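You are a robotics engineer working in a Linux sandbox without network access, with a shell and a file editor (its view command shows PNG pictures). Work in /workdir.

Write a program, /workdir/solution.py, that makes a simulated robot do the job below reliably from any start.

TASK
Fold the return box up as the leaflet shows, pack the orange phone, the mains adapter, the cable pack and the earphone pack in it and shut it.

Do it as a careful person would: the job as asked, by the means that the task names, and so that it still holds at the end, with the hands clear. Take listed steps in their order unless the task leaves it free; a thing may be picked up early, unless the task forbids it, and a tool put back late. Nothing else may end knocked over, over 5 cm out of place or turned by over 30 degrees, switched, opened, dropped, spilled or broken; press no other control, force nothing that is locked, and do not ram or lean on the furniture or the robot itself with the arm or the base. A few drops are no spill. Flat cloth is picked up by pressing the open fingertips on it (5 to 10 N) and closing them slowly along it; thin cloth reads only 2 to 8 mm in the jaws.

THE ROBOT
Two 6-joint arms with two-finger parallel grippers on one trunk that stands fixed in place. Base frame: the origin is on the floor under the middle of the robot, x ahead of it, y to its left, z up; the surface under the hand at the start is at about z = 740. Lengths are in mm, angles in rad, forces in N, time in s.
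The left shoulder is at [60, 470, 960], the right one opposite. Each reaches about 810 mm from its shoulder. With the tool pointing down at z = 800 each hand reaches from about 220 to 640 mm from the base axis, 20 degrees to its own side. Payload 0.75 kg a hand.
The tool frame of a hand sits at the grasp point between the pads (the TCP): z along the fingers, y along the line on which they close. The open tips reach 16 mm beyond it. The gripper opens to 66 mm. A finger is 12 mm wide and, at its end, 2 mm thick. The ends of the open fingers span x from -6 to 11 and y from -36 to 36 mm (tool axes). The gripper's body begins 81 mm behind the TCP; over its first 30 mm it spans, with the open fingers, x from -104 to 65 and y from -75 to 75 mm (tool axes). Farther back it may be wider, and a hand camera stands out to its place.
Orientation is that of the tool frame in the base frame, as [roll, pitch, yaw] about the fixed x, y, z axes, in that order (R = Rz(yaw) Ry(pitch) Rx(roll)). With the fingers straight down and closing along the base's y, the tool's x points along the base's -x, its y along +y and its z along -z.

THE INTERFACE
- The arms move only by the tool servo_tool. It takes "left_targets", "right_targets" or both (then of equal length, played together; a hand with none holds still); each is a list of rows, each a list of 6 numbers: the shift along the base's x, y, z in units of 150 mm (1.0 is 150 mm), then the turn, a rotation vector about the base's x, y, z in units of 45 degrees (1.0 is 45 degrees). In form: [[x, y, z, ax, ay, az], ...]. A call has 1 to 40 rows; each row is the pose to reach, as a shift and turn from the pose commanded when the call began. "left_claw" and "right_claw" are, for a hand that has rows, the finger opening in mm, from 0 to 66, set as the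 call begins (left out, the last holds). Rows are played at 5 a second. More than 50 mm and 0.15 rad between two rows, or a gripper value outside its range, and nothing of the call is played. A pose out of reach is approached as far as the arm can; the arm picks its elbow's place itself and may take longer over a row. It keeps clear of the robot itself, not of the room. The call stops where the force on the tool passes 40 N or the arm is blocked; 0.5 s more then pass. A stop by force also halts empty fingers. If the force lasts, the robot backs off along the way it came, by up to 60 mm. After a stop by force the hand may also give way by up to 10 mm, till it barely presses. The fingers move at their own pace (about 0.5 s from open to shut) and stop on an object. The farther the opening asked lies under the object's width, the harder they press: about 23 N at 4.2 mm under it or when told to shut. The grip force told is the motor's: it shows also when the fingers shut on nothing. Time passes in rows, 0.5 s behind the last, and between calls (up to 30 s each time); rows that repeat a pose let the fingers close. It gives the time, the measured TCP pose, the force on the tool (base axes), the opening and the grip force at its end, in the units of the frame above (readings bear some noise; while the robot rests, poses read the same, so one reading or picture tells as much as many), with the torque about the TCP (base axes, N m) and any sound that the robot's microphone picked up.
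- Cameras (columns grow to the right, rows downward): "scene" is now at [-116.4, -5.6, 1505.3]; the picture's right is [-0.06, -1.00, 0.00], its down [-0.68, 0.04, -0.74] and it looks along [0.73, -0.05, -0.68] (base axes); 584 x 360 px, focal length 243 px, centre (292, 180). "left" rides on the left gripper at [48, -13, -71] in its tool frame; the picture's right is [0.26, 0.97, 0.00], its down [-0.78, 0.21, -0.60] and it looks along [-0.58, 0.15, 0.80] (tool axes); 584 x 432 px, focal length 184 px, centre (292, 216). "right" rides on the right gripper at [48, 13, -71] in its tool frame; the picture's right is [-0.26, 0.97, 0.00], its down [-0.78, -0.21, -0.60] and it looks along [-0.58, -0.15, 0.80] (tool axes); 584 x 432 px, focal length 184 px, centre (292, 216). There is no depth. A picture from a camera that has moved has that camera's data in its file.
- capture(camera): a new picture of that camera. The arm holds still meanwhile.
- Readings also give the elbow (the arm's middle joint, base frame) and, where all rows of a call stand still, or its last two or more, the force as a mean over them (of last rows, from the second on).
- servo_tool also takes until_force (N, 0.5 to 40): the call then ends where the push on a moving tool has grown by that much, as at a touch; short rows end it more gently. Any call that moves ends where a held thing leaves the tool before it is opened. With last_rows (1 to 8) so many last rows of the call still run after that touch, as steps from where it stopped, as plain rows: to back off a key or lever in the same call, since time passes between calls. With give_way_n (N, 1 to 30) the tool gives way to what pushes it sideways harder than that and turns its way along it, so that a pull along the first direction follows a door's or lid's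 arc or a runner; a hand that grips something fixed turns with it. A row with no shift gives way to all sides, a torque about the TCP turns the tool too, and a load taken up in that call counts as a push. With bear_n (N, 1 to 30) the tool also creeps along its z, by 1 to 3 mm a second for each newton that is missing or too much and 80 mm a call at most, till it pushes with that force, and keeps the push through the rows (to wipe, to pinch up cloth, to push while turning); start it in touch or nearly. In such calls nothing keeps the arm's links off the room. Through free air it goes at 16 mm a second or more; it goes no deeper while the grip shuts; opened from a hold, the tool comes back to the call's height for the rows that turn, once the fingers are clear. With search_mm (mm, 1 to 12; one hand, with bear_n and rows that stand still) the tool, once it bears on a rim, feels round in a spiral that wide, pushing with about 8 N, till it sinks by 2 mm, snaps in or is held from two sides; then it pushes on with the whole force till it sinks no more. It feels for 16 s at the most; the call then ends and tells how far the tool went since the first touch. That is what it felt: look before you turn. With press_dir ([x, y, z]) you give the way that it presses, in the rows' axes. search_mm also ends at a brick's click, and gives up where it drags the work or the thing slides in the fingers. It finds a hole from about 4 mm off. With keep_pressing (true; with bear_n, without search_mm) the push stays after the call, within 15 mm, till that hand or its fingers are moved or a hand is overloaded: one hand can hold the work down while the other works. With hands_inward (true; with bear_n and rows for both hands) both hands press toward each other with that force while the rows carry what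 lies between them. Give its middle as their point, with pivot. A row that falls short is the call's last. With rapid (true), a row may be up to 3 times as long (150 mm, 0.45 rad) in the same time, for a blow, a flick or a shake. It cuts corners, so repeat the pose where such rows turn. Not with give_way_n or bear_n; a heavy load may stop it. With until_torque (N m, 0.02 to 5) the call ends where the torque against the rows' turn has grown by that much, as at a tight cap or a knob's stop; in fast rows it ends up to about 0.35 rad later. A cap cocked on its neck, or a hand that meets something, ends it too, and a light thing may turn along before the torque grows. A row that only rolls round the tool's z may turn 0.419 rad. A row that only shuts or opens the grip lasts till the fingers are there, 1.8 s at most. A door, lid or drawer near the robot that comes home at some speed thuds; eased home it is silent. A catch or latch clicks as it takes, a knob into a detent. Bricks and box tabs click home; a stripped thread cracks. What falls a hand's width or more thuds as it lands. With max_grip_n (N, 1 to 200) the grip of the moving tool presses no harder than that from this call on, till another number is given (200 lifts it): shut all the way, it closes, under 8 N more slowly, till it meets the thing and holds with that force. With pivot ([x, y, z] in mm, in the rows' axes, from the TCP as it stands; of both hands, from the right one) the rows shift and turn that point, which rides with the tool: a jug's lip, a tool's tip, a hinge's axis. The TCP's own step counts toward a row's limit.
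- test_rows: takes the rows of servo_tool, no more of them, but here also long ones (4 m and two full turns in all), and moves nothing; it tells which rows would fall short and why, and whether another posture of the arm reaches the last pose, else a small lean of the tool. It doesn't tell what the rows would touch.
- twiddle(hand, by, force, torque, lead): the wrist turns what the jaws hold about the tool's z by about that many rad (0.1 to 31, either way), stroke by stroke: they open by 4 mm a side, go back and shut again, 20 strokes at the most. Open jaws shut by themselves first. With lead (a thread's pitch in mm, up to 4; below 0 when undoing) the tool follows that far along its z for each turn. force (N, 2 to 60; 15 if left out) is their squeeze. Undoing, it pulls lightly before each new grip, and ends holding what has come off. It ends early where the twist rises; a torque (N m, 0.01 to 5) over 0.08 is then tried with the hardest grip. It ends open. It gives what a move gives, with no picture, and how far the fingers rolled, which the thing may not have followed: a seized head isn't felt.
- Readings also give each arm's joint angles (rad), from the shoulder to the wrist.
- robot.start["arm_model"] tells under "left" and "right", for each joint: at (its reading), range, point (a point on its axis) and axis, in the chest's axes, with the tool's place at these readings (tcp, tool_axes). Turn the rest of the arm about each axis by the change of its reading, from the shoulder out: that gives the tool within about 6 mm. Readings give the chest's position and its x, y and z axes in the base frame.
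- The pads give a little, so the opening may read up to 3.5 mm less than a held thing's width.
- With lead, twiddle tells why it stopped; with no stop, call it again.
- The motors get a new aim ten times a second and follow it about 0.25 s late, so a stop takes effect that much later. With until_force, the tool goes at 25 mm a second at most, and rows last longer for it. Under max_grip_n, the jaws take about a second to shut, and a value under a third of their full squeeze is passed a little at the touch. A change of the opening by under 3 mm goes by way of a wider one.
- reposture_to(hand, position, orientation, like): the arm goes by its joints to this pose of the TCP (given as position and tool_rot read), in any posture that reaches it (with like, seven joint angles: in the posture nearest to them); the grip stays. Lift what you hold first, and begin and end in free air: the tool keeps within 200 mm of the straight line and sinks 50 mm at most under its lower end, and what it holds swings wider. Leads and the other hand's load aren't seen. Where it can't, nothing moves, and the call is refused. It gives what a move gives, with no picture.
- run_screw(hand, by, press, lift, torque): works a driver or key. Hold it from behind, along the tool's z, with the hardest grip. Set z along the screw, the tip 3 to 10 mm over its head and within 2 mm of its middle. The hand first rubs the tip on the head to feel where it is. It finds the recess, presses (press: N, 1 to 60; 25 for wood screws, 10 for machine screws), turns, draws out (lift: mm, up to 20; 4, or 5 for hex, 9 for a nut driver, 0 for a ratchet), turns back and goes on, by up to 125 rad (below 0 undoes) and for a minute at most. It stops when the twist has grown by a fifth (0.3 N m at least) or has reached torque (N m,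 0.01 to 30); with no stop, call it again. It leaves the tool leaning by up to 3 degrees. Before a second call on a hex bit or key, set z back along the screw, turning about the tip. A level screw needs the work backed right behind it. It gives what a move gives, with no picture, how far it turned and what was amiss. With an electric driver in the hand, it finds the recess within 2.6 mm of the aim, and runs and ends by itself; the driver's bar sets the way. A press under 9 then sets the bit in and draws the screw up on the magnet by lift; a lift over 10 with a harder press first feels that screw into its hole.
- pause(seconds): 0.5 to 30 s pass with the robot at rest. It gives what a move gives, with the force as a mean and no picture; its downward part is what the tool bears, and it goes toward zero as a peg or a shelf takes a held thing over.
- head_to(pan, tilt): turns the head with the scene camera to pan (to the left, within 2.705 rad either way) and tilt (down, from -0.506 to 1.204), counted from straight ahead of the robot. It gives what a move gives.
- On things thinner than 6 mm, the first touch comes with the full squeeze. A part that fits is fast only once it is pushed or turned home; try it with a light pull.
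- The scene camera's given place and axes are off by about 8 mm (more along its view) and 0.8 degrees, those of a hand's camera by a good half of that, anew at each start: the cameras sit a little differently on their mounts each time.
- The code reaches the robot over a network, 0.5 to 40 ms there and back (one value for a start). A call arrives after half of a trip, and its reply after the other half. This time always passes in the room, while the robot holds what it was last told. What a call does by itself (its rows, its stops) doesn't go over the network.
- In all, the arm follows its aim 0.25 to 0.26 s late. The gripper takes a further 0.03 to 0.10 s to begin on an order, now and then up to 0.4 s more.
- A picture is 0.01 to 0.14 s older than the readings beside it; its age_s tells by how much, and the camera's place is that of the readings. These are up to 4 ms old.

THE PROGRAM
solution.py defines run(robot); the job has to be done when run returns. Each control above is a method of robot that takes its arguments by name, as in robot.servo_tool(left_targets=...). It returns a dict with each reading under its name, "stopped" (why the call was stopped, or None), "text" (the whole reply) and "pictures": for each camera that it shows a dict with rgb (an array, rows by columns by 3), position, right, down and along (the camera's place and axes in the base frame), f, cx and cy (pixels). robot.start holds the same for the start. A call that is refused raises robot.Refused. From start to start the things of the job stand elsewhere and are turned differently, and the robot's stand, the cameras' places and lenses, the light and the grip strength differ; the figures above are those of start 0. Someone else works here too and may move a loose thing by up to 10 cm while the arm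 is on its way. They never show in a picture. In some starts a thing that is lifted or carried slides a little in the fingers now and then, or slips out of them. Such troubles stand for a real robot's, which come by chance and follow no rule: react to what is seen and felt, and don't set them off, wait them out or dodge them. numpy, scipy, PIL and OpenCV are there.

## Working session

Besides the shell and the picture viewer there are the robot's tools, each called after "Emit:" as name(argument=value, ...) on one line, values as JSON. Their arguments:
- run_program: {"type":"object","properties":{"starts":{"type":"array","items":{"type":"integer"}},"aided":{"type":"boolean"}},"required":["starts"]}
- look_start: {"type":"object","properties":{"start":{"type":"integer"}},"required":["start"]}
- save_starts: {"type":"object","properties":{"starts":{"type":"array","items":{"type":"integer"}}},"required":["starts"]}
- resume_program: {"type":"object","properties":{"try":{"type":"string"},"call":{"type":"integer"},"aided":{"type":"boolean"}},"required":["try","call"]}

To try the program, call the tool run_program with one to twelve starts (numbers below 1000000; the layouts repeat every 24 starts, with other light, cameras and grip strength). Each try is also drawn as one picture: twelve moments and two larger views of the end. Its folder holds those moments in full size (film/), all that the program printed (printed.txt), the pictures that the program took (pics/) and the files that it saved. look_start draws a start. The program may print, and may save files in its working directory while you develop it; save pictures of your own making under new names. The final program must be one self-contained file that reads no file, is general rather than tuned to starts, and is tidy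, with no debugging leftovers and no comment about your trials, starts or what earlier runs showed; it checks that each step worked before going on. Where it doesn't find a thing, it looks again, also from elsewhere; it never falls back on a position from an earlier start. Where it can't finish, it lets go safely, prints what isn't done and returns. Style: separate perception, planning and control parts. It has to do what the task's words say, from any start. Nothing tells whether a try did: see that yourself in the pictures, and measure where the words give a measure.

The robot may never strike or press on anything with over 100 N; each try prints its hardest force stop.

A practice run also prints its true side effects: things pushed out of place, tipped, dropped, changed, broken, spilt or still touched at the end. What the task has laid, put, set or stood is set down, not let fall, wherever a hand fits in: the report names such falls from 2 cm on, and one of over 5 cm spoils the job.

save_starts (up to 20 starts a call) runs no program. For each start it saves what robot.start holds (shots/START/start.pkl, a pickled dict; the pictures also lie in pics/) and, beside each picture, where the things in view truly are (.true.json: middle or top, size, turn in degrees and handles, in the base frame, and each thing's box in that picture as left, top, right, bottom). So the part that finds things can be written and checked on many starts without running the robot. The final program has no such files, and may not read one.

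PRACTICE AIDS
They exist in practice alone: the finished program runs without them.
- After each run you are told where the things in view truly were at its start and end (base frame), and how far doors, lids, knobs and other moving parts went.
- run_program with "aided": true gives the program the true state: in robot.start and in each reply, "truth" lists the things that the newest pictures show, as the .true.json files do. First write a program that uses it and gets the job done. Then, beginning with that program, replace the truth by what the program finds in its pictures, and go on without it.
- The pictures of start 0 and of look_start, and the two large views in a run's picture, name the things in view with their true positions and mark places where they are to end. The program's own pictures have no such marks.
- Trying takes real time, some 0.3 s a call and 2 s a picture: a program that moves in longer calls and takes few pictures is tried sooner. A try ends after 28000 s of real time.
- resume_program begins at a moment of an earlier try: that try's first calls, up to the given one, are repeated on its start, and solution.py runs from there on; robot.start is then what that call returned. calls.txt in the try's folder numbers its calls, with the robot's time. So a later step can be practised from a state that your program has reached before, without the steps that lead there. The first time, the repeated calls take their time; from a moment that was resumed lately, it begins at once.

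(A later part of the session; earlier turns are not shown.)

```bash
cd /workdir && cat src/see.py
```

```text
import cv2
from types import SimpleNamespace
from blank import *

CARD_TINT = 0.5
FIRM = 0.05             # a crease that is known to within so many degrees is locked and does not creep
PLATFORM_X = 220.0      # the robot's own platform hides what lies nearer


def camera_frame(picture):
    axes = Rotation.from_matrix(np.c_[picture["right"], picture["down"], picture["along"]]).as_matrix()
    return frame(axes, picture["position"])


def ramp(values, zero, one):
    return np.clip((values - zero) / (one - zero), 0, 1)


def sample(image, pixels):
    """Interpolated values of an image at pixels of any shape."""
    flat = pixels.reshape(-1, 2).astype(np.float32)
    grid = np.resize(flat, (len(flat) // 1024 + 1, 1024, 2)) if len(flat) else np.zeros((1, 1, 2), np.float32)
    values = cv2.remap(image, grid, None, cv2.INTER_LINEAR, borderMode=cv2.BORDER_REPLICATE)
    return values.reshape(-1, *image.shape[2:])[:len(flat)].reshape(pixels.shape[:-1] + image.shape[2:])


class View:
    """One picture, with maps of its light, its tint against the table's, the card in it and what hides things."""

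    def __init__(self, camera, picture):
        self.camera, self.focal = camera, picture["f"]
        self.middle = np.array([picture["cx"], picture["cy"]]) - 0.5
        self.given = self.pose = camera_frame(picture)
        self.rgb = cv2.GaussianBlur(picture["rgb"].astype(np.float32), (0, 0), 0.7) + 6
        self.light = np.log(self.rgb.mean(2))
        self.tint = np.log(self.rgb[..., :2] / self.rgb[..., 2:])

    def on_table(self):
        """Tint and light at the lit places in the table's plane."""
        pixels, depth = self.project(block(np.arange(280, 680, 8), np.arange(-420, 420, 8), TABLE_Z))
        pixels = pixels[self.shows(pixels, depth)]
        light = sample(self.light, pixels)
        return sample(self.tint, pixels)[light > np.log(75)], light[light > np.log(75)]

    def grey(self):
        """The tint of the table, the least warm of the things that fill much of its plane."""
        tint, _ = self.on_table()
        return np.median(tint[tint[:, 0] < np.percentile(tint[:, 0], 10) + 0.2], axis=0)

    def classify(self, grey, shapes, things):
        self.tint = self.tint - grey.astype(np.float32)
        tint, light = self.on_table()
        self.table_light = np.median(np.r_[light[np.abs(tint).max(1) < 0.06], np.log(130)])
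        red, green = self.tint[..., 0], self.tint[..., 1]
        self.warmth = np.clip(red, 0, CARD_TINT) / CARD_TINT
        self.card = ramp(red, 0.15, 0.35) * ramp(red, 1.25, 1.05) * ramp(np.abs(green - 0.6 * red), 0.26, 0.16)
        robot = np.zeros(red.shape, np.uint8)
        for shape in shapes:
            self.fill(robot, shape)
        self.robot = cv2.dilate(robot, np.ones((7, 7), np.uint8)) > 0
        dark = (self.light < np.log(62)) & (red < 0.3) | (self.light < np.log(26))
        self.dark = cv2.morphologyEx(dark.astype(np.float32), cv2.MORPH_OPEN, np.ones((4, 4), np.uint8))
        self.card, self.warmth = self.card * (1 - self.dark), self.warmth * (1 - self.dark)
        hiding = self.dark.astype(np.uint8) & cv2.dilate(robot, np.ones((25, 25), np.uint8))
        for thing in things:
            self.fill(hiding, thing)
        self.blind = np.maximum(cv2.dilate(hiding, np.ones((3, 3), np.uint8)), self.robot).astype(np.float32)
        self.blind[[0, 1, -2, -1]] = self.blind[:, [0, 1, -2, -1]] = 1

    def project(self, points):
        local = (points - self.pose[:3, 3]) @ self.pose[:3, :3]
        return self.focal * local[..., :2] / np.maximum(local[..., 2:], 1.0) + self.middle, local[..., 2]

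    def rays(self, pixels):
        """Directions in the base frame, one unit deep."""
        return np.c_[(pixels - self.middle) / self.focal, np.ones(len(pixels))] @ self.pose[:3, :3].T

    def on_plane(self, pixels, height):
        rays = self.rays(pixels)
        return self.pose[:3, 3] + rays * (height - self.pose[2, 3]) / np.minimum(rays[:, 2:], -1e-6)

    def shows(self, pixels, depth):
        return (depth > 20) & (pixels > 3).all(-1) & (pixels < np.array(self.light.shape[::-1]) - 4).all(-1)

    def fill(self, mask, points):
        """Mark the outline of a convex body."""
        pixels, depth = self.project(points)
        if (depth > 6).sum() > 2:
            hull = cv2.convexHull(np.clip(pixels[depth > 6] * 8, -30000, 30000).round().astype(np.int32))
            cv2.fillConvexPoly(mask, hull, 1, shift=3)


class Outline:
    """Points along all edges of the blank's panels, and how a camera sees them."""

    def __init__(self, step=6.0):
        self.table_edge = 295.0
        self.sides = np.tile([0.0, 0.0, 1.0], (len(PANELS), 8, 1))
        rows = []
        for index, panel in enumerate(PANELS.values()):
            for k, (a, b) in enumerate(zip(panel.outline, np.roll(panel.outline, -1, 0))):
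                along, count = unit(b - a), int(np.linalg.norm(b - a) / step)
                outward = np.array([along[1], -along[0]])
                self.sides[index, k] = [*outward, outward @ a]
                rows += [(*(a + (b - a) * (i + 0.5) / count), 0, *outward, 0, index) for i in range(count)]
        rows = np.array(rows)
        at_tabs = (rows[:, 1] < -176) & (np.abs(rows[:, 0]) > TABS[0]) & (np.abs(rows[:, 0]) < TABS[1])
        rows = rows[~at_tabs]
        self.points, self.outward, self.panel = rows[:, :3], rows[:, 3:6], rows[:, 6].astype(int)
        beyond = np.broadcast_to((self.points + 0.3 * self.outward)[:, :2], (len(PANELS), len(rows), 2))
        self.crease = (self.outside(beyond) < 0).any(0)

    def outside(self, flat):
        """How far points (a set for each panel) lie outside of that panel."""
        return (flat @ self.sides[:, :, :2].transpose(0, 2, 1) - self.sides[:, None, :, 2]).max(2)

    def depths(self, frames, eye, rays, margin):
        """The depth at which each ray meets each panel; infinite where it misses."""
        origins = ((eye - frames[:, :3, 3])[:, None] @ frames[:, :3, :3])
        ways = rays @ frames[:, :3, :3]
        depth = -origins[..., 2] / np.where(np.abs(ways[..., 2]) < 1e-9, 1e-9, ways[..., 2])
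        inside = self.outside(origins[..., :2] + ways[..., :2] * depth[..., None]) < margin
        return np.where(inside & (depth > 0), depth, np.inf)

    def seen(self, view, place, angles, names):
        """The named panels' edges that the view shows, against card, the room (free) or the table (plain)."""
        frames = np.array([place @ f for f in folded(angles).values()])
        chosen = np.isin(self.panel, [i for i, name in enumerate(PANELS) if name in names])
        panel, crease, eye = self.panel[chosen], self.crease[chosen], view.pose[:3, 3]
        axes = frames[panel, :3, :3]
        points = np.einsum("nij,nj->ni", axes, self.points[chosen]) + frames[panel, :3, 3]
        outward = np.einsum("nij,nj->ni", axes, self.outward[chosen])
        facing = axes[:, :, 2] * np.sign(np.sum(axes[:, :, 2] * (eye - points), 1))[:, None]
        across = np.cross(np.cross(facing, outward), points - eye)
        across *= (np.sign(np.sum(across * outward, 1)) / (np.linalg.norm(across, axis=1) + 1e-9))[:, None]
        normal = (across @ view.pose[:3, :3])[:, :2]
        normal /= np.linalg.norm(normal, axis=1)[:, None] + 1e-9
        pixels, depth = view.project(points)
        scale = view.focal / np.maximum(depth, 20)
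        hidden = (self.depths(frames, eye, view.rays(pixels), 1.0) < depth - 5).any(0)
        behind = self.depths(frames, eye, view.rays(pixels + normal * np.maximum(2.5, 5 * scale)[:, None]), 0.0)
        free = np.isinf(behind.min(0))
        ground = frames[behind.argmin(0), :3, 2]
        ground *= np.sign(np.sum(ground * (eye - points), 1))[:, None]
        rim = np.where(crease[:, None], across, facing * np.sign(np.sum(facing * across, 1))[:, None])
        points = points + HALF_CARD * np.where(free[:, None], rim, facing)
        pixels, depth = view.project(points)
        keep = view.shows(pixels, depth) & ~hidden & (free | (np.sum(ground * facing, 1) < 0.9))
        keep &= np.maximum(sample(view.blind, pixels), sample(view.blind, pixels + 2.5 * normal)) < 0.5
        keep &= (points[:, 0] > PLATFORM_X + 6) & (sample(view.dark, pixels - 4 * normal) < 0.5)
        error = np.hypot(np.where(free, 0.4, 0.8), scale * np.where(free, np.where(crease, 0.9, 0.4), 1.4))
        slope = across * (scale / (np.sum(normal * (across @ view.pose[:3, :3])[:, :2], 1) + 1e-9))[:, None]
        x, y, _ = view.on_plane(pixels, TABLE_Z).T
        plain = free & (x > self.table_edge + 12) & (x < 560) & (np.abs(y) < 440)
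        parts = dict(points=points, pixels=pixels, normal=normal, slope=slope, free=free, plain=plain, error=error, panel=panel)
        return SimpleNamespace(**{key: value[keep] for key, value in parts.items()})


def edge_strength(view, edges, shifts):
    """For each edge point and each shift along its normal: how much it looks like its kind of edge, 0 to 1."""
    def read(image, offset):
        return sample(image, edges.pixels[:, None] + (shifts + offset)[..., None] * edges.normal[:, None])

    inner, outer = read(view.card, -2.0), read(view.card, 2.5)
    against_room = (read(view.warmth, -1.0) - read(view.warmth, 1.0)) * (inner > 0.5) * (outer < 0.5)
    against_card = np.tanh(5 * np.abs(read(view.light, -1.0) - read(view.light, 1.0))) * (inner > 0.5) * (outer > 0.5)
    clear = np.maximum(read(view.blind, -2.0), read(view.blind, 2.5)) < 0.5
    return np.maximum(against_room * edges.free[:, None], against_card * ~edges.plain[:, None]) * clear


def match_edges(view, edges, reach):
    """How far each edge truly lies along its normal, and whether it was found within reach."""
    step = 0.5 if reach.max() < 10 else 1.0
    shifts = np.arange(-reach.max() - step, reach.max() + 1.5 * step, step)
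    strength = edge_strength(view, edges, shifts[None])
    peaks = (strength[:, 1:-1] >= strength[:, :-2]) & (strength[:, 1:-1] >= strength[:, 2:])
    weights = np.maximum(1 - 0.6 * (shifts[1:-1] / reach[:, None]) ** 2, 0) * (np.abs(shifts[1:-1]) <= reach[:, None])
    best = (strength[:, 1:-1] * peaks * weights).argmax(1)
    rows = np.arange(len(best))
    before, top, after = (strength[rows, best + k] for k in range(3))
    between = np.clip(0.5 * (before - after) / np.minimum(before - 2 * top + after, -1e-6), -0.5, 0.5)
    return shifts[best + 1] + step * between, (top * peaks[rows, best] * (weights[rows, best] > 0)) > 0.2


def finger_outline(sign):
    """Points on the rim of an open finger's end as its camera sees it, in tool axes, and the rim's direction."""
    rims = (((9.05, 34.4, 16), (15.6, 46.1, -14), 10), ((8, 33, 16), (0.2, 33, 16), 6),
            ((-0.85, 33, 16), (-10.45, 35.35, -14), 10))
    points = [a + np.subtract(b, a) * t for a, b, count in rims for t in np.linspace(0.1, 0.8, count)]
    ways = [unit(np.subtract(b, a)) for a, b, count in rims for _ in range(count)]
    return np.array(points) * [1, sign, 1], np.array(ways) * [1, sign, 1]


def match_finger(view, tool, sign):
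    """Rim points of one finger, their normals in the picture, and how far along those the rim truly lies."""
    points, ways = finger_outline(sign)
    points, ways = apply(tool, points), ways @ tool[:3, :3].T
    pixels = view.project(points)[0]
    normal = (view.project(points + ways)[0] - pixels)[:, ::-1] * [1, -1]
    inward = view.project(apply(tool, [3, 35 * sign, 6]))[0] - pixels
    normal *= (-np.sign(np.sum(normal * inward, 1)) / np.linalg.norm(normal, axis=1))[:, None]
    moves = block(np.arange(-20, 21), np.arange(-20, 21), 0)[:, None, :2]
    contrast = sample(view.light, pixels + moves + 2 * normal) - sample(view.light, pixels + moves - 2 * normal)
    move = moves[np.tanh(3 * contrast).sum(1).argmax(), 0]
    shifts = np.arange(-3, 3.01, 0.25)
    line = (pixels + move)[:, None] + shifts[:, None] * normal[:, None]
    rise = np.exp(sample(view.light, line + 0.7 * normal[:, None])) - np.exp(sample(view.light, line - 0.7 * normal[:, None]))
    weights = np.maximum(rise - 0.6 * rise.max(1)[:, None], 0) + 1e-9
    clear = rise.max(1) > 15
    return points[clear], normal[clear], (normal @ move + weights @ shifts / weights.sum(1))[clear]


class Tracker:
    """Kalman filter over the arms' joint errors, the cameras' mounts, the box's place and its crease angles."""

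    JOINTS = {"left": slice(0, 6), "right": slice(6, 12)}
    MOUNT = {"left": slice(12, 18), "right": slice(18, 24), "scene": slice(24, 30)}
    SHAKE, PLACE, ANGLES = slice(30, 36), slice(36, 39), slice(39, 39 + len(CREASES))
    KNOWN = 6.0

    def __init__(self, start, arms):
        self.arms, self.outline, self.greys, self.mirror = arms, Outline(), {}, 1.0
        self.mounts = {h: inverse(read_pose(start, h)) @ camera_frame(start["pictures"][h]) for h in HANDS}
        self.finger_fits, self.last_known = {hand: 0 for hand in HANDS}, {name: 0.0 for name in CREASES}
        hand = [2.7, 2.7, 4.3, 0.006, 0.006, 0.006]
        self.shake = np.array([0.7] * 3 + [0.003] * 3)
        self.state = np.zeros(self.ANGLES.stop)
        self.doubt = np.diag(np.r_[[0.012, 0.015, 0.02, 0.03, 0.03, 0.03] * 2, hand, hand, 1.8 * np.array(hand),
                                   self.shake, 10, 10, 0.05, [0.004] * len(CREASES)] ** 2)

    @property
    def place(self):
        return self.place_at(self.state[self.PLACE])

    @property
    def angles(self):
        return dict(zip(CREASES, np.degrees(self.state[self.ANGLES])))

    def place_at(self, spot):
        """The blank's frame at x, y and a heading of its lid; mirrored so that x is the near side."""
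        axes = rot(UP * (spot[2] - np.pi / 2)) @ np.diag([self.mirror, 1, 1])
        return frame(axes, [*spot[:2], TABLE_Z + HALF_CARD])

    def spread(self, name):
        index = self.ANGLES.start + CREASES.index(name)
        return np.degrees(np.sqrt(self.doubt[index, index]))

    def knows(self, names):
        return all(self.spread(name) < self.KNOWN for name in names)

    def reset(self, part, values, spreads):
        self.state[part] = values
        self.doubt[part, :] = self.doubt[:, part] = 0
        self.doubt[part, part] = np.diag(np.square(spreads))

    def expect(self, name, angle, spread):
        """A crease was worked and should now stand at about this angle."""
        index = self.ANGLES.start + CREASES.index(name)
        if self.knows([name]):
            self.last_known[name] = self.angles[name]
        self.reset(slice(index, index + 1), np.radians(angle), np.radians([spread]))

    def mistrust(self):
        """The work was broken off: the creases that were not seen since may still be as they were."""
        for name, angle in self.angles.items():
            if not self.knows([name]):
                former = self.last_known[name]
                self.expect(name, (angle + former) / 2, max(abs(angle - former) / 4 + 8, self.spread(name)))

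    def loosen(self, shift):
        """The box may have slid by about so many mm, and its creases and the joints' errors may have crept."""
        self.doubt[self.PLACE, self.PLACE] += np.diag(np.square([shift, shift, shift / 170]))
        self.doubt[:12, :12] += np.diag(np.tile([0.0004] * 3 + [0.0012] * 3, 2) ** 2)
        creeping = [angle > 3 and FIRM < self.spread(name) < 3.5 for name, angle in self.angles.items()]
        self.doubt[self.ANGLES, self.ANGLES] += np.diag(np.radians(1.5) ** 2 * np.array(creeping))

    def moved_to(self, place, shift):
        self.reset(self.PLACE, [*place[:2, 3], np.arctan2(place[1, 1], place[0, 1])], [shift, shift, shift / 170])

    def aim(self, view):
        """Give the view its true pose; return how that pose changes with the state."""
        change, mount, shake = np.zeros((6, len(self.state))), self.state[self.MOUNT[view.camera]], self.state[self.SHAKE]
        pose = view.given
        if view.camera in HANDS:
            chain, links = self.arms[view.camera].chain, []
            tool = chain.forward(view.joints + self.state[self.JOINTS[view.camera]], links)[0]
            pose = tool @ self.mounts[view.camera]
            change[:, self.JOINTS[view.camera]] = np.vstack([np.cross(links[1], pose[:3, 3] - links[0]).T, links[1].T])
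        change[:, self.MOUNT[view.camera]] = np.kron(np.eye(2), pose[:3, :3])
        change[:, self.SHAKE] = np.eye(6)
        view.pose = displaced(pose @ frame(rot(mount[3:]), mount[:3]), shake)
        return change

    def view(self, camera, picture, things=()):
        """Prepare a picture; things are bodies that may hide the box."""
        view = View(camera, picture)
        self.reset(self.SHAKE, 0.0, self.shake * (1 if camera not in HANDS or self.arms[camera].free else 2.5))
        if camera in HANDS:
            arm = self.arms[camera]
            view.joints = arm.chain.solve(view.given @ inverse(self.mounts[camera]), arm.q)[0]
        self.aim(view)
        if camera not in self.greys:
            self.greys[camera] = view.grey()
        shapes = [shape for h in HANDS if h != camera for shape in self.arms[h].shapes()]
        if camera in HANDS:
            if self.finger_fits[camera] < 4 and self.arms[camera].opening > 65:
                self.fit_fingers(view)
            shapes += [apply(self.tool(view), part) for part in hand_parts(self.arms[camera].opening)[:2]]
        view.classify(self.greys[camera], shapes, things)
        return view

    def tool(self, view):
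        """The pose of the tool that carries this view's camera."""
        mount = self.state[self.MOUNT[view.camera]]
        return view.pose @ inverse(self.mounts[view.camera] @ frame(rot(mount[3:]), mount[:3]))

    def fit_fingers(self, view):
        """The open fingertips show how the camera sits on its mount."""
        points, normal, shifts = (np.concatenate(part) for part in zip(*[match_finger(view, self.tool(view), s) for s in (-1, 1)]))
        if len(points) < 48:
            return
        local = apply(inverse(view.pose), points)
        slope = np.c_[normal, -np.sum(normal * local[:, :2], 1) / local[:, 2]] * view.focal / local[:, 2:]
        rows = np.zeros((len(points), len(self.state)))
        rows[:, self.MOUNT[view.camera]] = -np.c_[slope, np.cross(local, slope)]
        gain = self.doubt @ rows.T @ np.linalg.inv(rows @ self.doubt @ rows.T + 1.2 ** 2 * np.eye(len(rows)))
        if np.std(rows @ gain @ shifts - shifts) < 0.45:
            self.state += gain @ shifts
            if self.finger_fits[view.camera]:
                self.doubt -= gain @ rows @ self.doubt
            self.finger_fits[view.camera] += 1
            self.aim(view)

    def slopes(self, view, edges, change):
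        """How far each edge moves along its normal with each part of the state."""
        slope, place = edges.slope, self.place
        rows = -np.c_[slope, np.cross(edges.points - view.pose[:3, 3], slope)] @ change
        rows[:, self.PLACE] = np.c_[slope[:, :2], np.cross(edges.points - place[:3, 3], slope)[:, 2]]
        frames, names = folded(self.angles), np.array(list(PANELS))[edges.panel]
        for index, name in enumerate(CREASES):
            pose, moves = place @ frames[name], np.isin(names, carried_by(name))
            lever = edges.points[moves] - apply(pose, PANELS[name].hinge)
            axis = self.mirror * pose[:3, :3] @ PANELS[name].axis
            rows[moves, self.ANGLES.start + index] = np.cross(lever, slope[moves]) @ axis
        return rows

    def refine(self, view, names):
        """Fit the named panels' edges; return the number of free edge points in sight and the share that fit."""
        prior, firmness = self.state.copy(), np.linalg.inv(self.doubt)
        doubt, count, share = self.doubt, 0, 0.0
        for shrink in (1.0, 0.6, 0.35, 0.2, 0.1, 0.0):
            change = self.aim(view)
            edges = self.outline.seen(view, self.place, self.angles, names)
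            if len(edges.free) < 12:
                break
            rows = self.slopes(view, edges, change)
            unsure = np.minimum(2.5 * np.sqrt(np.sum(rows @ self.doubt * rows, 1)), 30.0) * shrink
            shifts, found = match_edges(view, edges, np.minimum(unsure + 1.5 + 2 * edges.error, 32.0))
            found &= edges.free | (unsure < 5)
            step = np.zeros(len(prior))
            for width in (1.0, 0.5, 0.3, 0.3):
                miss = (rows @ step - shifts) / (2 * edges.error + width * unsure)
                weights = found / (2.2 * edges.error + 0.2 * unsure) ** 2 / (1 + miss ** 2) ** 2
                doubt = np.linalg.inv(rows.T @ (rows * weights[:, None]) + firmness)
                step = doubt @ (rows.T @ (weights * shifts) - firmness @ (self.state - prior))
            self.state += step
            fits = found & (np.abs(rows @ step - shifts) < 0.5 + 2 * edges.error)
            count = (edges.plain | fits & edges.free).sum()
            share = (fits & edges.free).sum() / max(count, 1)
        self.aim(view)
        return SimpleNamespace(doubt=(doubt + doubt.T) / 2, count=count, share=share)

    def support(self, view, angles, names, sways):
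        """How well the picture bears out the named panels at these angles, with the state off by the best of sways."""
        edges = self.outline.seen(view, self.place, angles, names)
        if not len(edges.free):
            return 0.0
        moves = self.slopes(view, edges, self.aim(view)) @ sways.T
        shifts = moves[..., None] + np.outer(0.4 + edges.error, [-1.4, -0.7, 0, 0.7, 1.4])[:, None]
        strength = edge_strength(view, edges, shifts.reshape(len(moves), -1)).reshape(shifts.shape)
        strength = (ramp(strength, 0.1, 0.5) * [0.6, 0.9, 1, 0.9, 0.6]).max(2)
        within = edges.pixels[:, None] + edges.normal[:, None] * (moves - 1.5 - edges.error[:, None])[..., None]
        scores = np.where(edges.free[:, None], strength - 0.4, 0.7 * strength - 0.3) - 0.6 * (1 - sample(view.card, within))
        return float(scores.sum(0).max())

    def sways(self, doubt, count=160):
        """Errors that the box's and the camera's poses may well have."""
        poses = slice(0, self.ANGLES.start)
        sways = np.zeros((count, len(self.state)))
        sways[1:, poses] = np.random.default_rng(0).normal(size=(count - 1, poses.stop)) @ np.linalg.cholesky(doubt[poses, poses]).T
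        return sways

    def search(self, view, name, sways):
        """Try all angles that a crease may have, and take the best one if it stands out."""
        angle, spread = self.angles[name], self.spread(name)
        names = [n for n in carried_by(name) if n == name or self.spread(n) < self.KNOWN]
        step = np.degrees(2.0 / max(PANELS[n].length for n in names))
        tries = np.arange(max(-35.0 if "ear" in name.split() else -1.0, angle - 3 * spread), min(170.0, angle + 3 * spread), step)
        scores = np.array([self.support(view, {**self.angles, name: a}, names, sways) for a in tries])
        scores -= 0.8 * ((tries - angle) / spread) ** 2
        best = scores.argmax()
        rivals = np.r_[scores[np.abs(tries - tries[best]) > 13], -1.0]
        self.note = (name, tries[best], scores[best], rivals.max())  # dev
        if scores[best] > 2.5 and scores[best] > rivals.max() + 2.0:
            self.expect(name, tries[best], 4.0)

    def search_lid(self, view):
        """Try the back wall's and the lid's angles together; a shut lid shows few edges, but an open one many."""
        names, sways = ["back wall", "lid"], self.sways(self.doubt, 1)
        tries = [(wall, slope - wall) for wall in range(35, 90, 6) for slope in np.arange(wall, wall + 94.0, 1.5)]
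        best = max(tries, key=lambda pair: self.support(view, {**self.angles, **dict(zip(names, pair))}, names, sways))
        for name, angle in zip(names, best):
            self.expect(name, angle, 4.0)

    def known_panels(self):
        loose = [n for name in CREASES if self.spread(name) > self.KNOWN for n in carried_by(name)]
        return [name for name in PANELS if name not in loose]

    def update(self, view):
        """Take in a picture. Return whether the box is where the filter has it; None if too little is in sight."""
        before = self.state.copy(), self.doubt.copy()
        if len(self.known_panels()) < len(PANELS):
            sways = self.sways(2 * self.refine(view, self.known_panels()).doubt + 0.1 * self.doubt)
            if view.camera == "scene" and min(self.spread("back wall"), self.spread("lid")) > 2 * self.KNOWN:
                self.search_lid(view)
            for name in CREASES:
                if self.spread(name) > self.KNOWN and PANELS[name].parent in self.known_panels():
                    self.search(view, name, sways)
            self.state[:self.ANGLES.start] = before[0][:self.ANGLES.start]
        fit = self.refine(view, self.known_panels())
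        self.fit = fit  # dev
        if fit.count < 15 or fit.share < 0.6:
            self.state, self.doubt = before
            self.aim(view)
            return None if fit.count < 15 else False
        self.doubt = fit.doubt
        return True

    def best_spot(self, view, spot, span, turn, step):
        """The place near spot where the box's outline best parts card from the rest, and its score."""
        edges = self.outline.seen(view, self.place_at(spot), self.angles, self.known_panels())
        every = np.flatnonzero(edges.free)[::2]
        out = edges.slope[every] / np.linalg.norm(edges.slope[every], axis=1)[:, None]
        probes = np.r_[edges.points[every] - step * out, edges.points[every] + step * out] - [*spot[:2], 0]
        signs = np.repeat([1.0, -1.0], len(every)) / max(len(every), 1)
        shifts = block(np.arange(-span, span + 1, step), np.arange(-span, span + 1, step), 0) + [*spot[:2], 0]
        card = (view.card - 0.5) * (1 - view.blind)
        best = (-1.0, spot)
        for angle in np.arange(-turn, turn + 1e-3, step / 170):
            scores = sample(card, view.project(shifts[:, None] + probes @ rot(UP * angle).T)[0]) @ signs
            if scores.max() > best[0]:
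                best = (scores.max(), np.r_[shifts[scores.argmax(), :2], spot[2] + angle])
        return best

    def find(self, view, spots, span, turn):
        """Search a scene picture for the box around the given spots; tell whether it was found."""
        rough = [self.best_spot(view, spot, span, turn, 14.0)[1] for spot in spots]
        _, spot = max((self.best_spot(view, spot, 20, 0.12, 5.0) for spot in rough), key=lambda found: found[0])
        before = self.state.copy(), self.doubt.copy()
        self.reset(self.PLACE, spot, [8.0, 8.0, 0.05])
        if self.update(view):
            return True
        self.state, self.doubt = before
        return False

    def find_blank(self, view):
        spots = [np.array([400.0, -60 * side, side * np.pi / 2]) for side in (-1, 1)]
        if not self.find(view, spots, 168, 0.9):
            return False
        self.mirror = -np.sign(np.sin(self.state[self.PLACE][2]))
        return True
```

View /workdir/v/a.png

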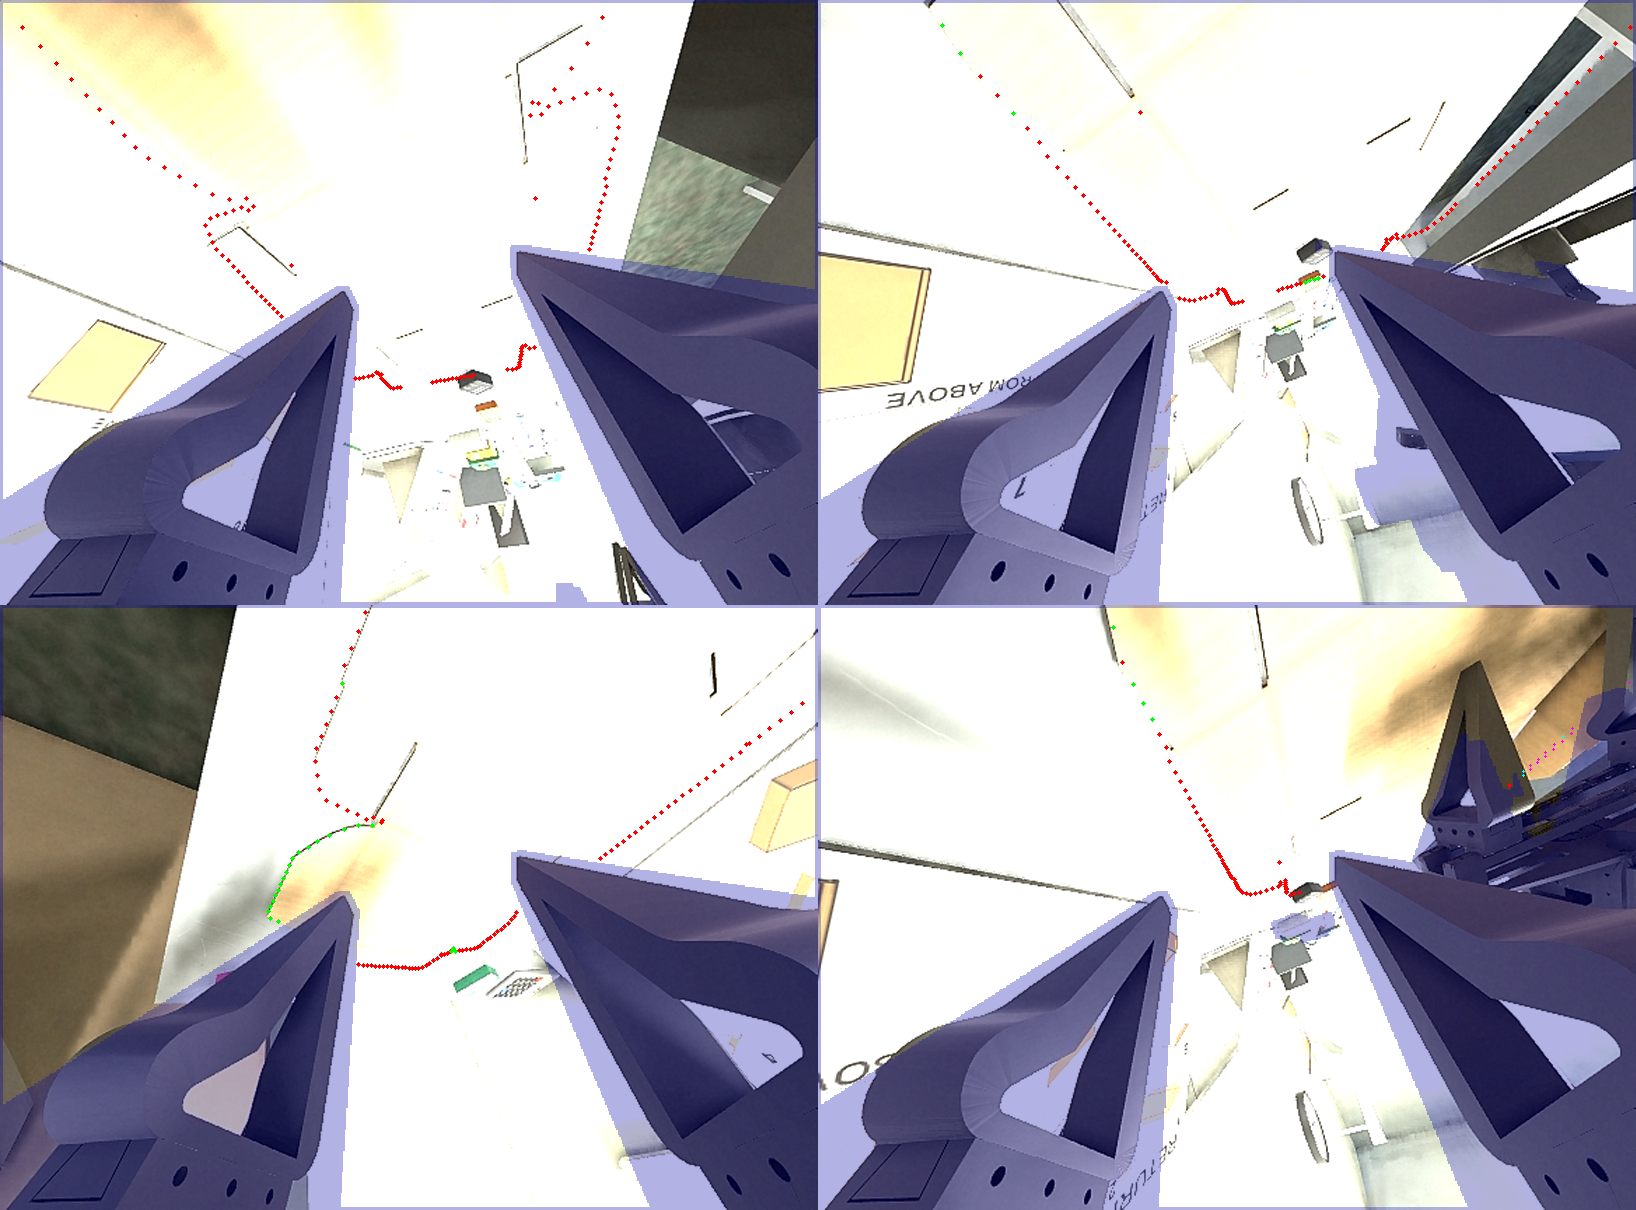

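```bash
cd /workdir && cat rp.py; cat src/devrun.py src/devjob.py src/dev.py; ls runs/090_start161 runs/090_start161/pics | head -30
```

```text
"""replay looks: rp.py RUN n [n ...]  -> v/a.png"""
import sys,pickle,glob; sys.path.insert(0,'/workdir/src')
from devjob import *
import eyes as E, ctl
from eyes import *
np.set_printoptions(precision=2,suppress=True,linewidth=200)
def load(run):
    d=sorted(glob.glob(f'/workdir/runs/{run}*'))[0]; return pickle.load(open(d+'/log.pkl','rb'))
class R: 
    def __init__(s,start): s.start=start
def setup(log,n):
    st,calls,looks=log; lk=[l for l in looks if l['n']==n][0]; sn=lk['snap']
    if 'pictures' not in st or 'left' not in st['pictures']: st=pickle.load(open('/workdir/shots/0/start.pkl','rb'))
    arms=ctl.Arms(R(st)); e=Eyes(R(st),arms); b=e.box
    b.state,b.doubt,b.mirror,b.greys,b.finger_fits=sn['state'].copy(),sn['doubt'].copy(),sn['mirror'],dict(sn['greys']),dict(sn['fits']); e.items=dict(sn['items'])
    if 'mounts' in sn: b.mounts=sn['mounts']; b.outline.table_edge=sn['edge']
    for h,(q,o,w,f) in sn['arms'].items(): a=arms[h]; a.q,a.offsets,a.opening,a.free=q,o,w,f
    p=dict(lk['pic']); p['rgb']=cv2.imdecode(p['rgb'],1)
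    v=b.view(lk['camera'],p,[item_corners(k,P,2.) for k,P in e.items.items()]); v.raw=p['rgb']
    return e,v,lk
def overlay(b,v,k=2,names=None):
    im=cv2.resize(np.clip(v.raw*1.3,0,255).astype(np.uint8),None,fx=k,fy=k,interpolation=cv2.INTER_CUBIC)
    bl=cv2.resize(v.blind,None,fx=k,fy=k,interpolation=0)>0; im[bl]=im[bl]*0.7+np.array([0,0,50])
    ed=b.outline.seen(v,b.place,b.angles,names or b.known_panels())
    if len(ed.free):
        sh,found=match_edges(v,ed,1.5+2*ed.error)
        for p,f,ok in zip(ed.pixels,ed.free,found):
            cv2.circle(im,tuple(((p+.5)*k).round().astype(int).tolist()),2 if f else 1,((0,255,0) if ok else (255,0,0)) if f else ((0,255,255) if ok else (255,0,255)),-1)
    return im
def sheet(ims,name='/workdir/v/a.png',cols=2):
    h=max(i.shape[0] for i in ims); w=max(i.shape[1] for i in ims); cols=min(cols,len(ims))
    out=np.zeros((h*((len(ims)+cols-1)//cols),w*cols,3),np.uint8)
    for k,i in enumerate(ims): out[k//cols*h:k//cols*h+i.shape[0],k%cols*w:k%cols*w+i.shape[1]]=i
    cv2.imwrite(name,out[...,::-1])
if __name__=='__main__':
    log=load(sys.argv[1]); ims=[]
    for n in map(int,sys.argv[2:]):
        e,v,lk=setup(log,n); b=e.box; b.note=None
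        b.loosen(lk.get('shift',3.)); r=b.update(v); print(n,r,b.fit.count,round(b.fit.share,2),b.note,lk['true'])
        print('   ',{abbr(k):(round(a),round(b.spread(k))) for k,a in b.angles.items() if a>2 or b.spread(k)>3})
        if not r: b.refine(v,b.known_panels())
        ims.append(overlay(b,v,2 if len(sys.argv)<5 else 1.4))
    sheet(ims)
from devjob import *
from see import FIRM
import job as J, eyes as E, things, copy, traceback
np.set_printoptions(precision=1,suppress=True,linewidth=250)
class Log:
    def __init__(s,robot): s.r=robot; s.start=robot.start; s.Refused=robot.Refused; s.n=0; s.B=TrueBox(); s.B.update(robot.start); s.calls=[]; s.looks=[]; s.clock=0; s.last=robot.start
    def __getattr__(s,name):
        f=getattr(s.r,name)
        def call(**kw):
            r=f(**kw); s.n+=1; s.B.update(r); s.clock=r.get('clock',s.clock); s.last=r
            s.calls.append((s.n,name,where(),{k:v for k,v in r.items() if k not in('pictures','text','truth')},dict(s.B.angles),s.B.place))
            if r.get('stopped'): say(f'  !{s.n} STOP',r['stopped'][:90],where())
            if r.get('heard'): say(f'  !{s.n} heard',r['heard'],where())
            if 'out of reach' in r.get('text',''): say(f'  !{s.n} OOR',[x for x in r['text'].split('\n') if 'out of reach' in x][0][-110:],where())
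            return r
        return call
def where(): return '>'.join([f.name for f in traceback.extract_stack() if f.filename.endswith(('folder.py','packer.py'))][-2:])
L=None
def diff(box):
    B=L.B
    if B.place is None: return ''
    d=box.place[:2,3]-B.place[:2,3]; a=np.degrees(np.cross(B.place[:3,1],box.place[:3,1])[2]); out=[f'e{d[0]:.0f},{d[1]:.0f},{a:.1f}']
    for n,v in box.angles.items():
        t=B.angles[n]; sp=box.spread(n)
        if abs(v-t-ERR.get(n,0))>4 or sp>box.KNOWN and not UNK.get(n) or abs(t-SHOWN.get(n,0))>2.5 or UNK.get(n) and sp<box.KNOWN: out.append(f"{abbr(n)}{t:.0f}{'' if n in B.seen else '?'}:{v:.0f}"+(f'~{sp:.0f}' if sp>3 else '')); SHOWN[n]=t; ERR[n]=v-t; UNK[n]=sp>box.KNOWN
    return ' '.join(out)
SHOWN,ERR,UNK={},{},{}
_take,_follow,_search,_step,_held=E.Eyes.take,E.Eyes.follow_box,E.Eyes.search,J.Job.step,E.Eyes.see_held
def take(s,camera):
    b=s.box; snap=dict(mounts=b.mounts,edge=b.outline.table_edge,state=b.state.copy(),doubt=b.doubt.copy(),mirror=b.mirror,greys=dict(b.greys),fits=dict(b.finger_fits),items=dict(s.items),arms={h:(a.q,a.offsets,a.opening,a.free) for h,a in s.arms.arm.items()})
    v=_take(s,camera); p=dict(L.last['pictures'][camera]); p['rgb']=cv2.imencode('.png',p['rgb'])[1]
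    L.looks.append(dict(n=L.n,camera=camera,snap=snap,pic=p,true=copy.deepcopy(L.B),where=where())); return v
def follow(s,view,shift):
    s.box.note=None; r=_follow(s,view,shift); L.looks[-1].update(shift=shift,after=s.box.state.copy()); f=s.box.fit
    say(f"  {L.n}{view.camera[0]} {f.count}/{f.share:.2f}{ {True:'',False:' FAIL',None:' none'}[r]}",diff(s.box),where().split('>')[-1]); return r
def ierr(name,P):
    t=L.B.items.get(name)
    if not t or P is None: return str(P is not None)
    yaw=np.radians(t['yaw']+90*(t['size'][1]>t['size'][0])); a=(np.degrees(heading(P[:3,0])-yaw)+90)%180-90; d=P[:2,3]-t['centre'][:2]
    return f"{t['centre']} t{t['tilt']} e{d[0]:.0f},{d[1]:.0f},{a:.0f}".replace('.0','')
def search(s,view,name,within=True):
    r=_search(s,view,name,within); t=L.B.items.get(name)
    if view.camera!='scene' or not r or (t and np.linalg.norm(s.items[name][:2,3]-t['centre'][:2])>18): say('    item',name[:5],view.camera[0],ierr(name,s.items[name]) if r else 'NOT FOUND',getattr(view,'note',''))
    return r
def held(s,hand,name,pose):
    r=_held(s,hand,name,pose); say('    held',name[:5],'guess',ierr(name,pose),f'z{pose[2,3]+ITEMS[name][2]/2:.0f} slid',r); return r
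def step(s,task,done,work,*a,**k):
    def w(): say(f'- {task} @{L.n}'); work()
    return _step(s,task,done,w,*a,**k)
E.Eyes.take,E.Eyes.follow_box,E.Eyes.search,J.Job.step,E.Eyes.see_held=take,follow,search,step,held
import hands as H; J.print=H.print=lambda *a: say('  !!',*a)
def attach(job,r): job.arms.robot=job.eyes.robot=r
def make(last=None,extra=None):
    def run(robot):
        global L
        L=Log(robot); stages=list(J.Job.STAGES); first=0; SHOWN.clear(); ERR.clear(); UNK.clear()
        if os.path.exists('/workdir/from.txt'):
            r,name,*loose=open('/workdir/from.txt').read().split()
            job,L.n,L.B=pickle.load(open(glob.glob('/workdir/runs/'+r+'*')[0]+f'/{name}.snap','rb')); attach(job,L); job.box.__dict__.setdefault('last_known',job.box.angles); job.folder.__dict__.pop('clicks',0); first=stages.index(name)+1
            if first>stages.index('fold_front'): [job.box.expect(k,a,FIRM/2) for k,a in LOCKED.items()]
            if loose:
                L.n=int(loose[0]); L.B.update(robot.start); job.hands.holder=None
                for a in job.arms.arm.values(): a.read(robot.start); a.lose_track()
                for k,a in L.B.angles.items(): job.box.expect(k,a,3.0)
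                job.box.mistrust(); job.review()
        else: job=J.Job(L)
        try:
            for name in stages[first:stages.index(last)+1 if last else None]:
                getattr(job,name)()
                if name=='get_ready': say('edge',round(job.layout.edge),'home',job.layout.home[0,3],'lid',job.layout.lid[0,3])
                say('==',name,'call',L.n,f'clock {L.clock:.0f}',L.B if L.B.place is not None else '')
                attach(job,None); pickle.dump((job,L.n,L.B),open(f'{name}.snap','wb')); attach(job,L)
            if extra: extra(job,L)
        except Exception: say(traceback.format_exc(-3))
        finally:
            if L.B.place is not None: say('END',L.B); say('END',*[f"{n[:3]}{apply(inverse(L.B.place),t['centre']).round()}" for n,t in L.B.items.items() if n in ITEMS])
            st={k:v for k,v in robot.start.items()}; pickle.dump((st,L.calls,L.looks),open('log.pkl','wb'))
            if 'truth' in robot.start and 'dry' not in os.getcwd(): robot.head_to(pan=2.0,tilt=-0.5)
    return run
from dev import *
from hands import *
import os,glob,time
NAMES={'front wall':'front wall','wall top':'wall top','inner wall':'inner wall','back wall':'back wall','lid':'lid','lid flap':'flap'}
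for a,b in (('side','side'),('front ear','front ear'),('back ear','back ear'),('lid wing','wing')):
    NAMES['right '+a]='near '+b; NAMES['left '+a]='far '+b
def abbr(n): return ''.join(w[0] for w in n.split()).upper() if ' ' in n and 'wing' not in n else n[0]+'w' if 'wing' in n else n
class TrueBox:
    def __init__(s): s.angles={n:0. for n in PANELS if n!='base'}; s.place=None; s.items={}; s.seen=[]
    def update(s,r):
        T=truth(r); b=T.get('return box')
        for n,t in T.items():
            if 'size' in t and 'centre' in t and n!='return box': s.items[n]=t
        if not b: return
        flip=abs(b['yaw'])<90
        def nm(n):
            n=NAMES[n]
            return n.replace('near','@').replace('far','near').replace('@','far') if flip else n
        parts={nm(n[11:]):t for n,t in T.items() if 'now' in t and n[11:] in NAMES}; s.seen=list(parts)
        for n,t in parts.items(): s.angles[n]=t['now']
        F=folded(s.angles); yaw=np.radians(b['yaw']); M=np.diag([-1. if flip else 1,1,1])
        P=[np.zeros(3)]+[apply(F[PANELS[n].parent],PANELS[n].hinge) for n in parts if PANELS[n].parent in list(parts)+['base'] and 'ear' not in n and 'wing' not in n]
        Q=[b['centre']]+[t['pivot'] for n,t in parts.items() if PANELS[n].parent in list(parts)+['base'] and 'ear' not in n and 'wing' not in n]
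        P=(np.array(P)@M)[:,:2]; Q=np.array(Q)[:,:2]; p,q=P-P.mean(0),Q-Q.mean(0)
        yaw=np.arctan2((p[:,0]*q[:,1]-p[:,1]*q[:,0]).sum()+3000*np.sin(yaw),(p*q).sum()+3000*np.cos(yaw)); R=rot([0,0,yaw])
        s.place=frame(R@M,[*(Q.mean(0)-R[:2,:2]@P.mean(0)),741.5]); s.yaw=np.degrees(yaw)%360; s.tilt=b['tilt']; s.z=b['centre'][2]
    def __str__(s): return f"[{s.place[0,3]:.0f} {s.place[1,3]:.0f} {s.yaw:.1f}"+(f" t{s.tilt} z{s.z:.0f}" if s.tilt else '')+"] "+' '.join(f'{abbr(n)}{v:.0f}'+('' if n in s.seen else '?') for n,v in s.angles.items() if abs(v)>.6)
def staged(Job,stages):
    def run(robot):
        rec=Rec(robot); first=0; base=0
        if os.path.exists('/workdir/from.txt'):
            r,name=open('/workdir/from.txt').read().split()
            job,base=pickle.load(open(glob.glob('/workdir/runs/'+r+'*')[0]+f'/{name}.snap','rb')); job.__class__=Job; job.robot=job.arms.robot=rec; job.hands.__dict__={**Hands(job.arms,job.box).__dict__,**job.hands.__dict__}; first=stages.index(name)+1
        else: job=Job(rec)
        try:
            for name in stages[first:]:
                getattr(job,name)(); say('==',name,'call',base+rec.n,'clock',job.arms.reply['clock'],'out',job.box)
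                job.robot=job.arms.robot=None; pickle.dump((job,base+rec.n),open(f'{name}.snap','wb')); job.robot=job.arms.robot=rec
        except Exception:
            import traceback; say(traceback.format_exc(-4)); job.rep('failed')
        finally: rec.save(); robot.head_to(pan=2.0, tilt=-0.5)
    return run
from ctl import *
from rec import Rec
import pickle
np.set_printoptions(precision=1,suppress=True,linewidth=200)
DOWN=np.diag([-1.,1,-1])
TIP=frame(None,[2,0,16])
def az(h,p): return np.arctan2(p[1]-(470 if h=='left' else -470),p[0]-60)
def tool(p,heading,tilt,roll=0,tip=(2,0,16)):
    R=rot([0,0,heading])@rot([0,-np.radians(tilt),0])@rot([0,0,np.radians(roll)])@DOWN
    return frame(R,np.array(p,float)-R@np.array(tip,float))
def wrap(main):
    def run(robot):
        robot=Rec(robot)
        try: main(robot)
        finally: robot.save()
    return run
OFF0={'left':np.radians([-0.44,0.2,-0.4,0.69,1.08,-1.54]),'right':np.radians([-0.09,0.66,-0.8,-1.08,1.4,-2.02])}
import builtins
def say(*a):
    with open('out.txt','a') as f: builtins.print(*a,file=f)
SHORT={'right front ear':'RFE','left front ear':'LFE','right back ear':'RBE','left back ear':'LBE','right side':'RS','left side':'LS','front wall':'FW','wall top':'WT','inner wall':'IW','back wall':'BW','lid':'LID','lid flap':'FLAP','right lid wing':'RW','left lid wing':'LW'}
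def truth(r): return {t['name']:t for t in r.get('truth',[])}
def angles(r): return {SHORT[n[11:]]:t['now'] for n,t in truth(r).items() if 'now' in t and n[11:] in SHORT}
def boxpose(r):
    b=truth(r)['return box']; return frame(rot([0,0,np.radians(b['yaw'])]),[*b['centre'][:2],741.5])
def state(r):
    b=truth(r).get('return box',{}); return f"box {b.get('centre')} {b.get('yaw')} t{b.get('tilt')} ".replace('.0','')+' '.join(f'{k}{v:.0f}' for k,v in sorted(angles(r).items()) if abs(v)>.5)
def wedge(p,heading,tilt,roll,w=66):
    T=tool(p,heading,tilt,roll); s=-1 if T[2,1]>0 else 1
    return tool(p,heading,tilt,roll,(4,s*(w/2+1),16))
def arc(B,piv,out,a,r): 
    a=np.radians(a); return apply(B,np.array([*piv,0])+r*(np.cos(a)*np.array([*out,0])+np.sin(a)*UP))
runs/090_start161:
calls.txt
film
film.png
get_ready.snap
log.pkl
make_room.snap
out.txt
pics
place_blank.snap
printed.txt
solution.py

runs/090_start161/pics:
000_left.json
000_left.png
000_right.json
000_right.png
000_scene.json
000_scene.png
003_scene.json
003_scene.png
005_left.json
005_left.png
008_left.json
008_left.png
010_left.json
010_left.png
013_left.json
013_left.png
```

```bash
cd /workdir && cat pv.py; python - <<'E'
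import cv2,glob,numpy as np
fs=sorted(glob.glob('runs/090_start161/pics/*_right.png'))[:5]+sorted(glob.glob('runs/090_start161/pics/*_left.png'))[1:2]
ims=[cv2.imread(f) for f in fs]
cv2.imwrite('v/a.png',np.vstack([np.hstack(ims[:3]),np.hstack(ims[3:])]))
for f,i in zip(fs,ims): print(f,(i.min(2)>=250).mean().round(2),(i.max(2)>=250).mean().round(2),np.percentile(i.reshape(-1,3),[50,75,90],axis=0))
E
```

```text
"""pv.py RUN k x0,y0,x1,y1 n...: raw crops"""
from rp import *
log=load(sys.argv[1]); k=float(sys.argv[2]); ims=[]
for n in map(int,sys.argv[4:]):
    lk=[l for l in log[2] if l['n']==n][0]; im=cv2.imdecode(lk['pic']['rgb'],1)
    if sys.argv[3]!='-' and lk['camera']=='scene': x0,y0,x1,y1=map(int,sys.argv[3].split(',')); im=im[y0:y1,x0:x1]; kk=k
    else: kk=k if sys.argv[3]=='-' else 1.3
    ims.append(cv2.resize(im,None,fx=kk,fy=kk,interpolation=cv2.INTER_CUBIC))
sheet(ims)
runs/090_start161/pics/000_right.png 0.17 0.39 [[142. 176. 188.]
 [224. 254. 255.]
 [255. 255. 255.]]
runs/090_start161/pics/019_right.png 0.27 0.59 [[197. 253. 254.]
 [253. 255. 255.]
 [255. 255. 255.]]
runs/090_start161/pics/022_right.png 0.25 0.55 [[190. 252. 253.]
 [250. 255. 255.]
 [255. 255. 255.]]
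runs/090_start161/pics/024_right.png 0.29 0.53 [[197. 253. 253.]
 [253. 255. 255.]
 [255. 255. 255.]]
runs/090_start161/pics/027_right.png 0.33 0.62 [[215. 254. 254.]
 [254. 255. 255.]
 [255. 255. 255.]]
runs/090_start161/pics/005_left.png 0.0 0.0 [[ 64.  90. 102.]
 [105. 124. 135.]
 [127. 136. 148.]]
```

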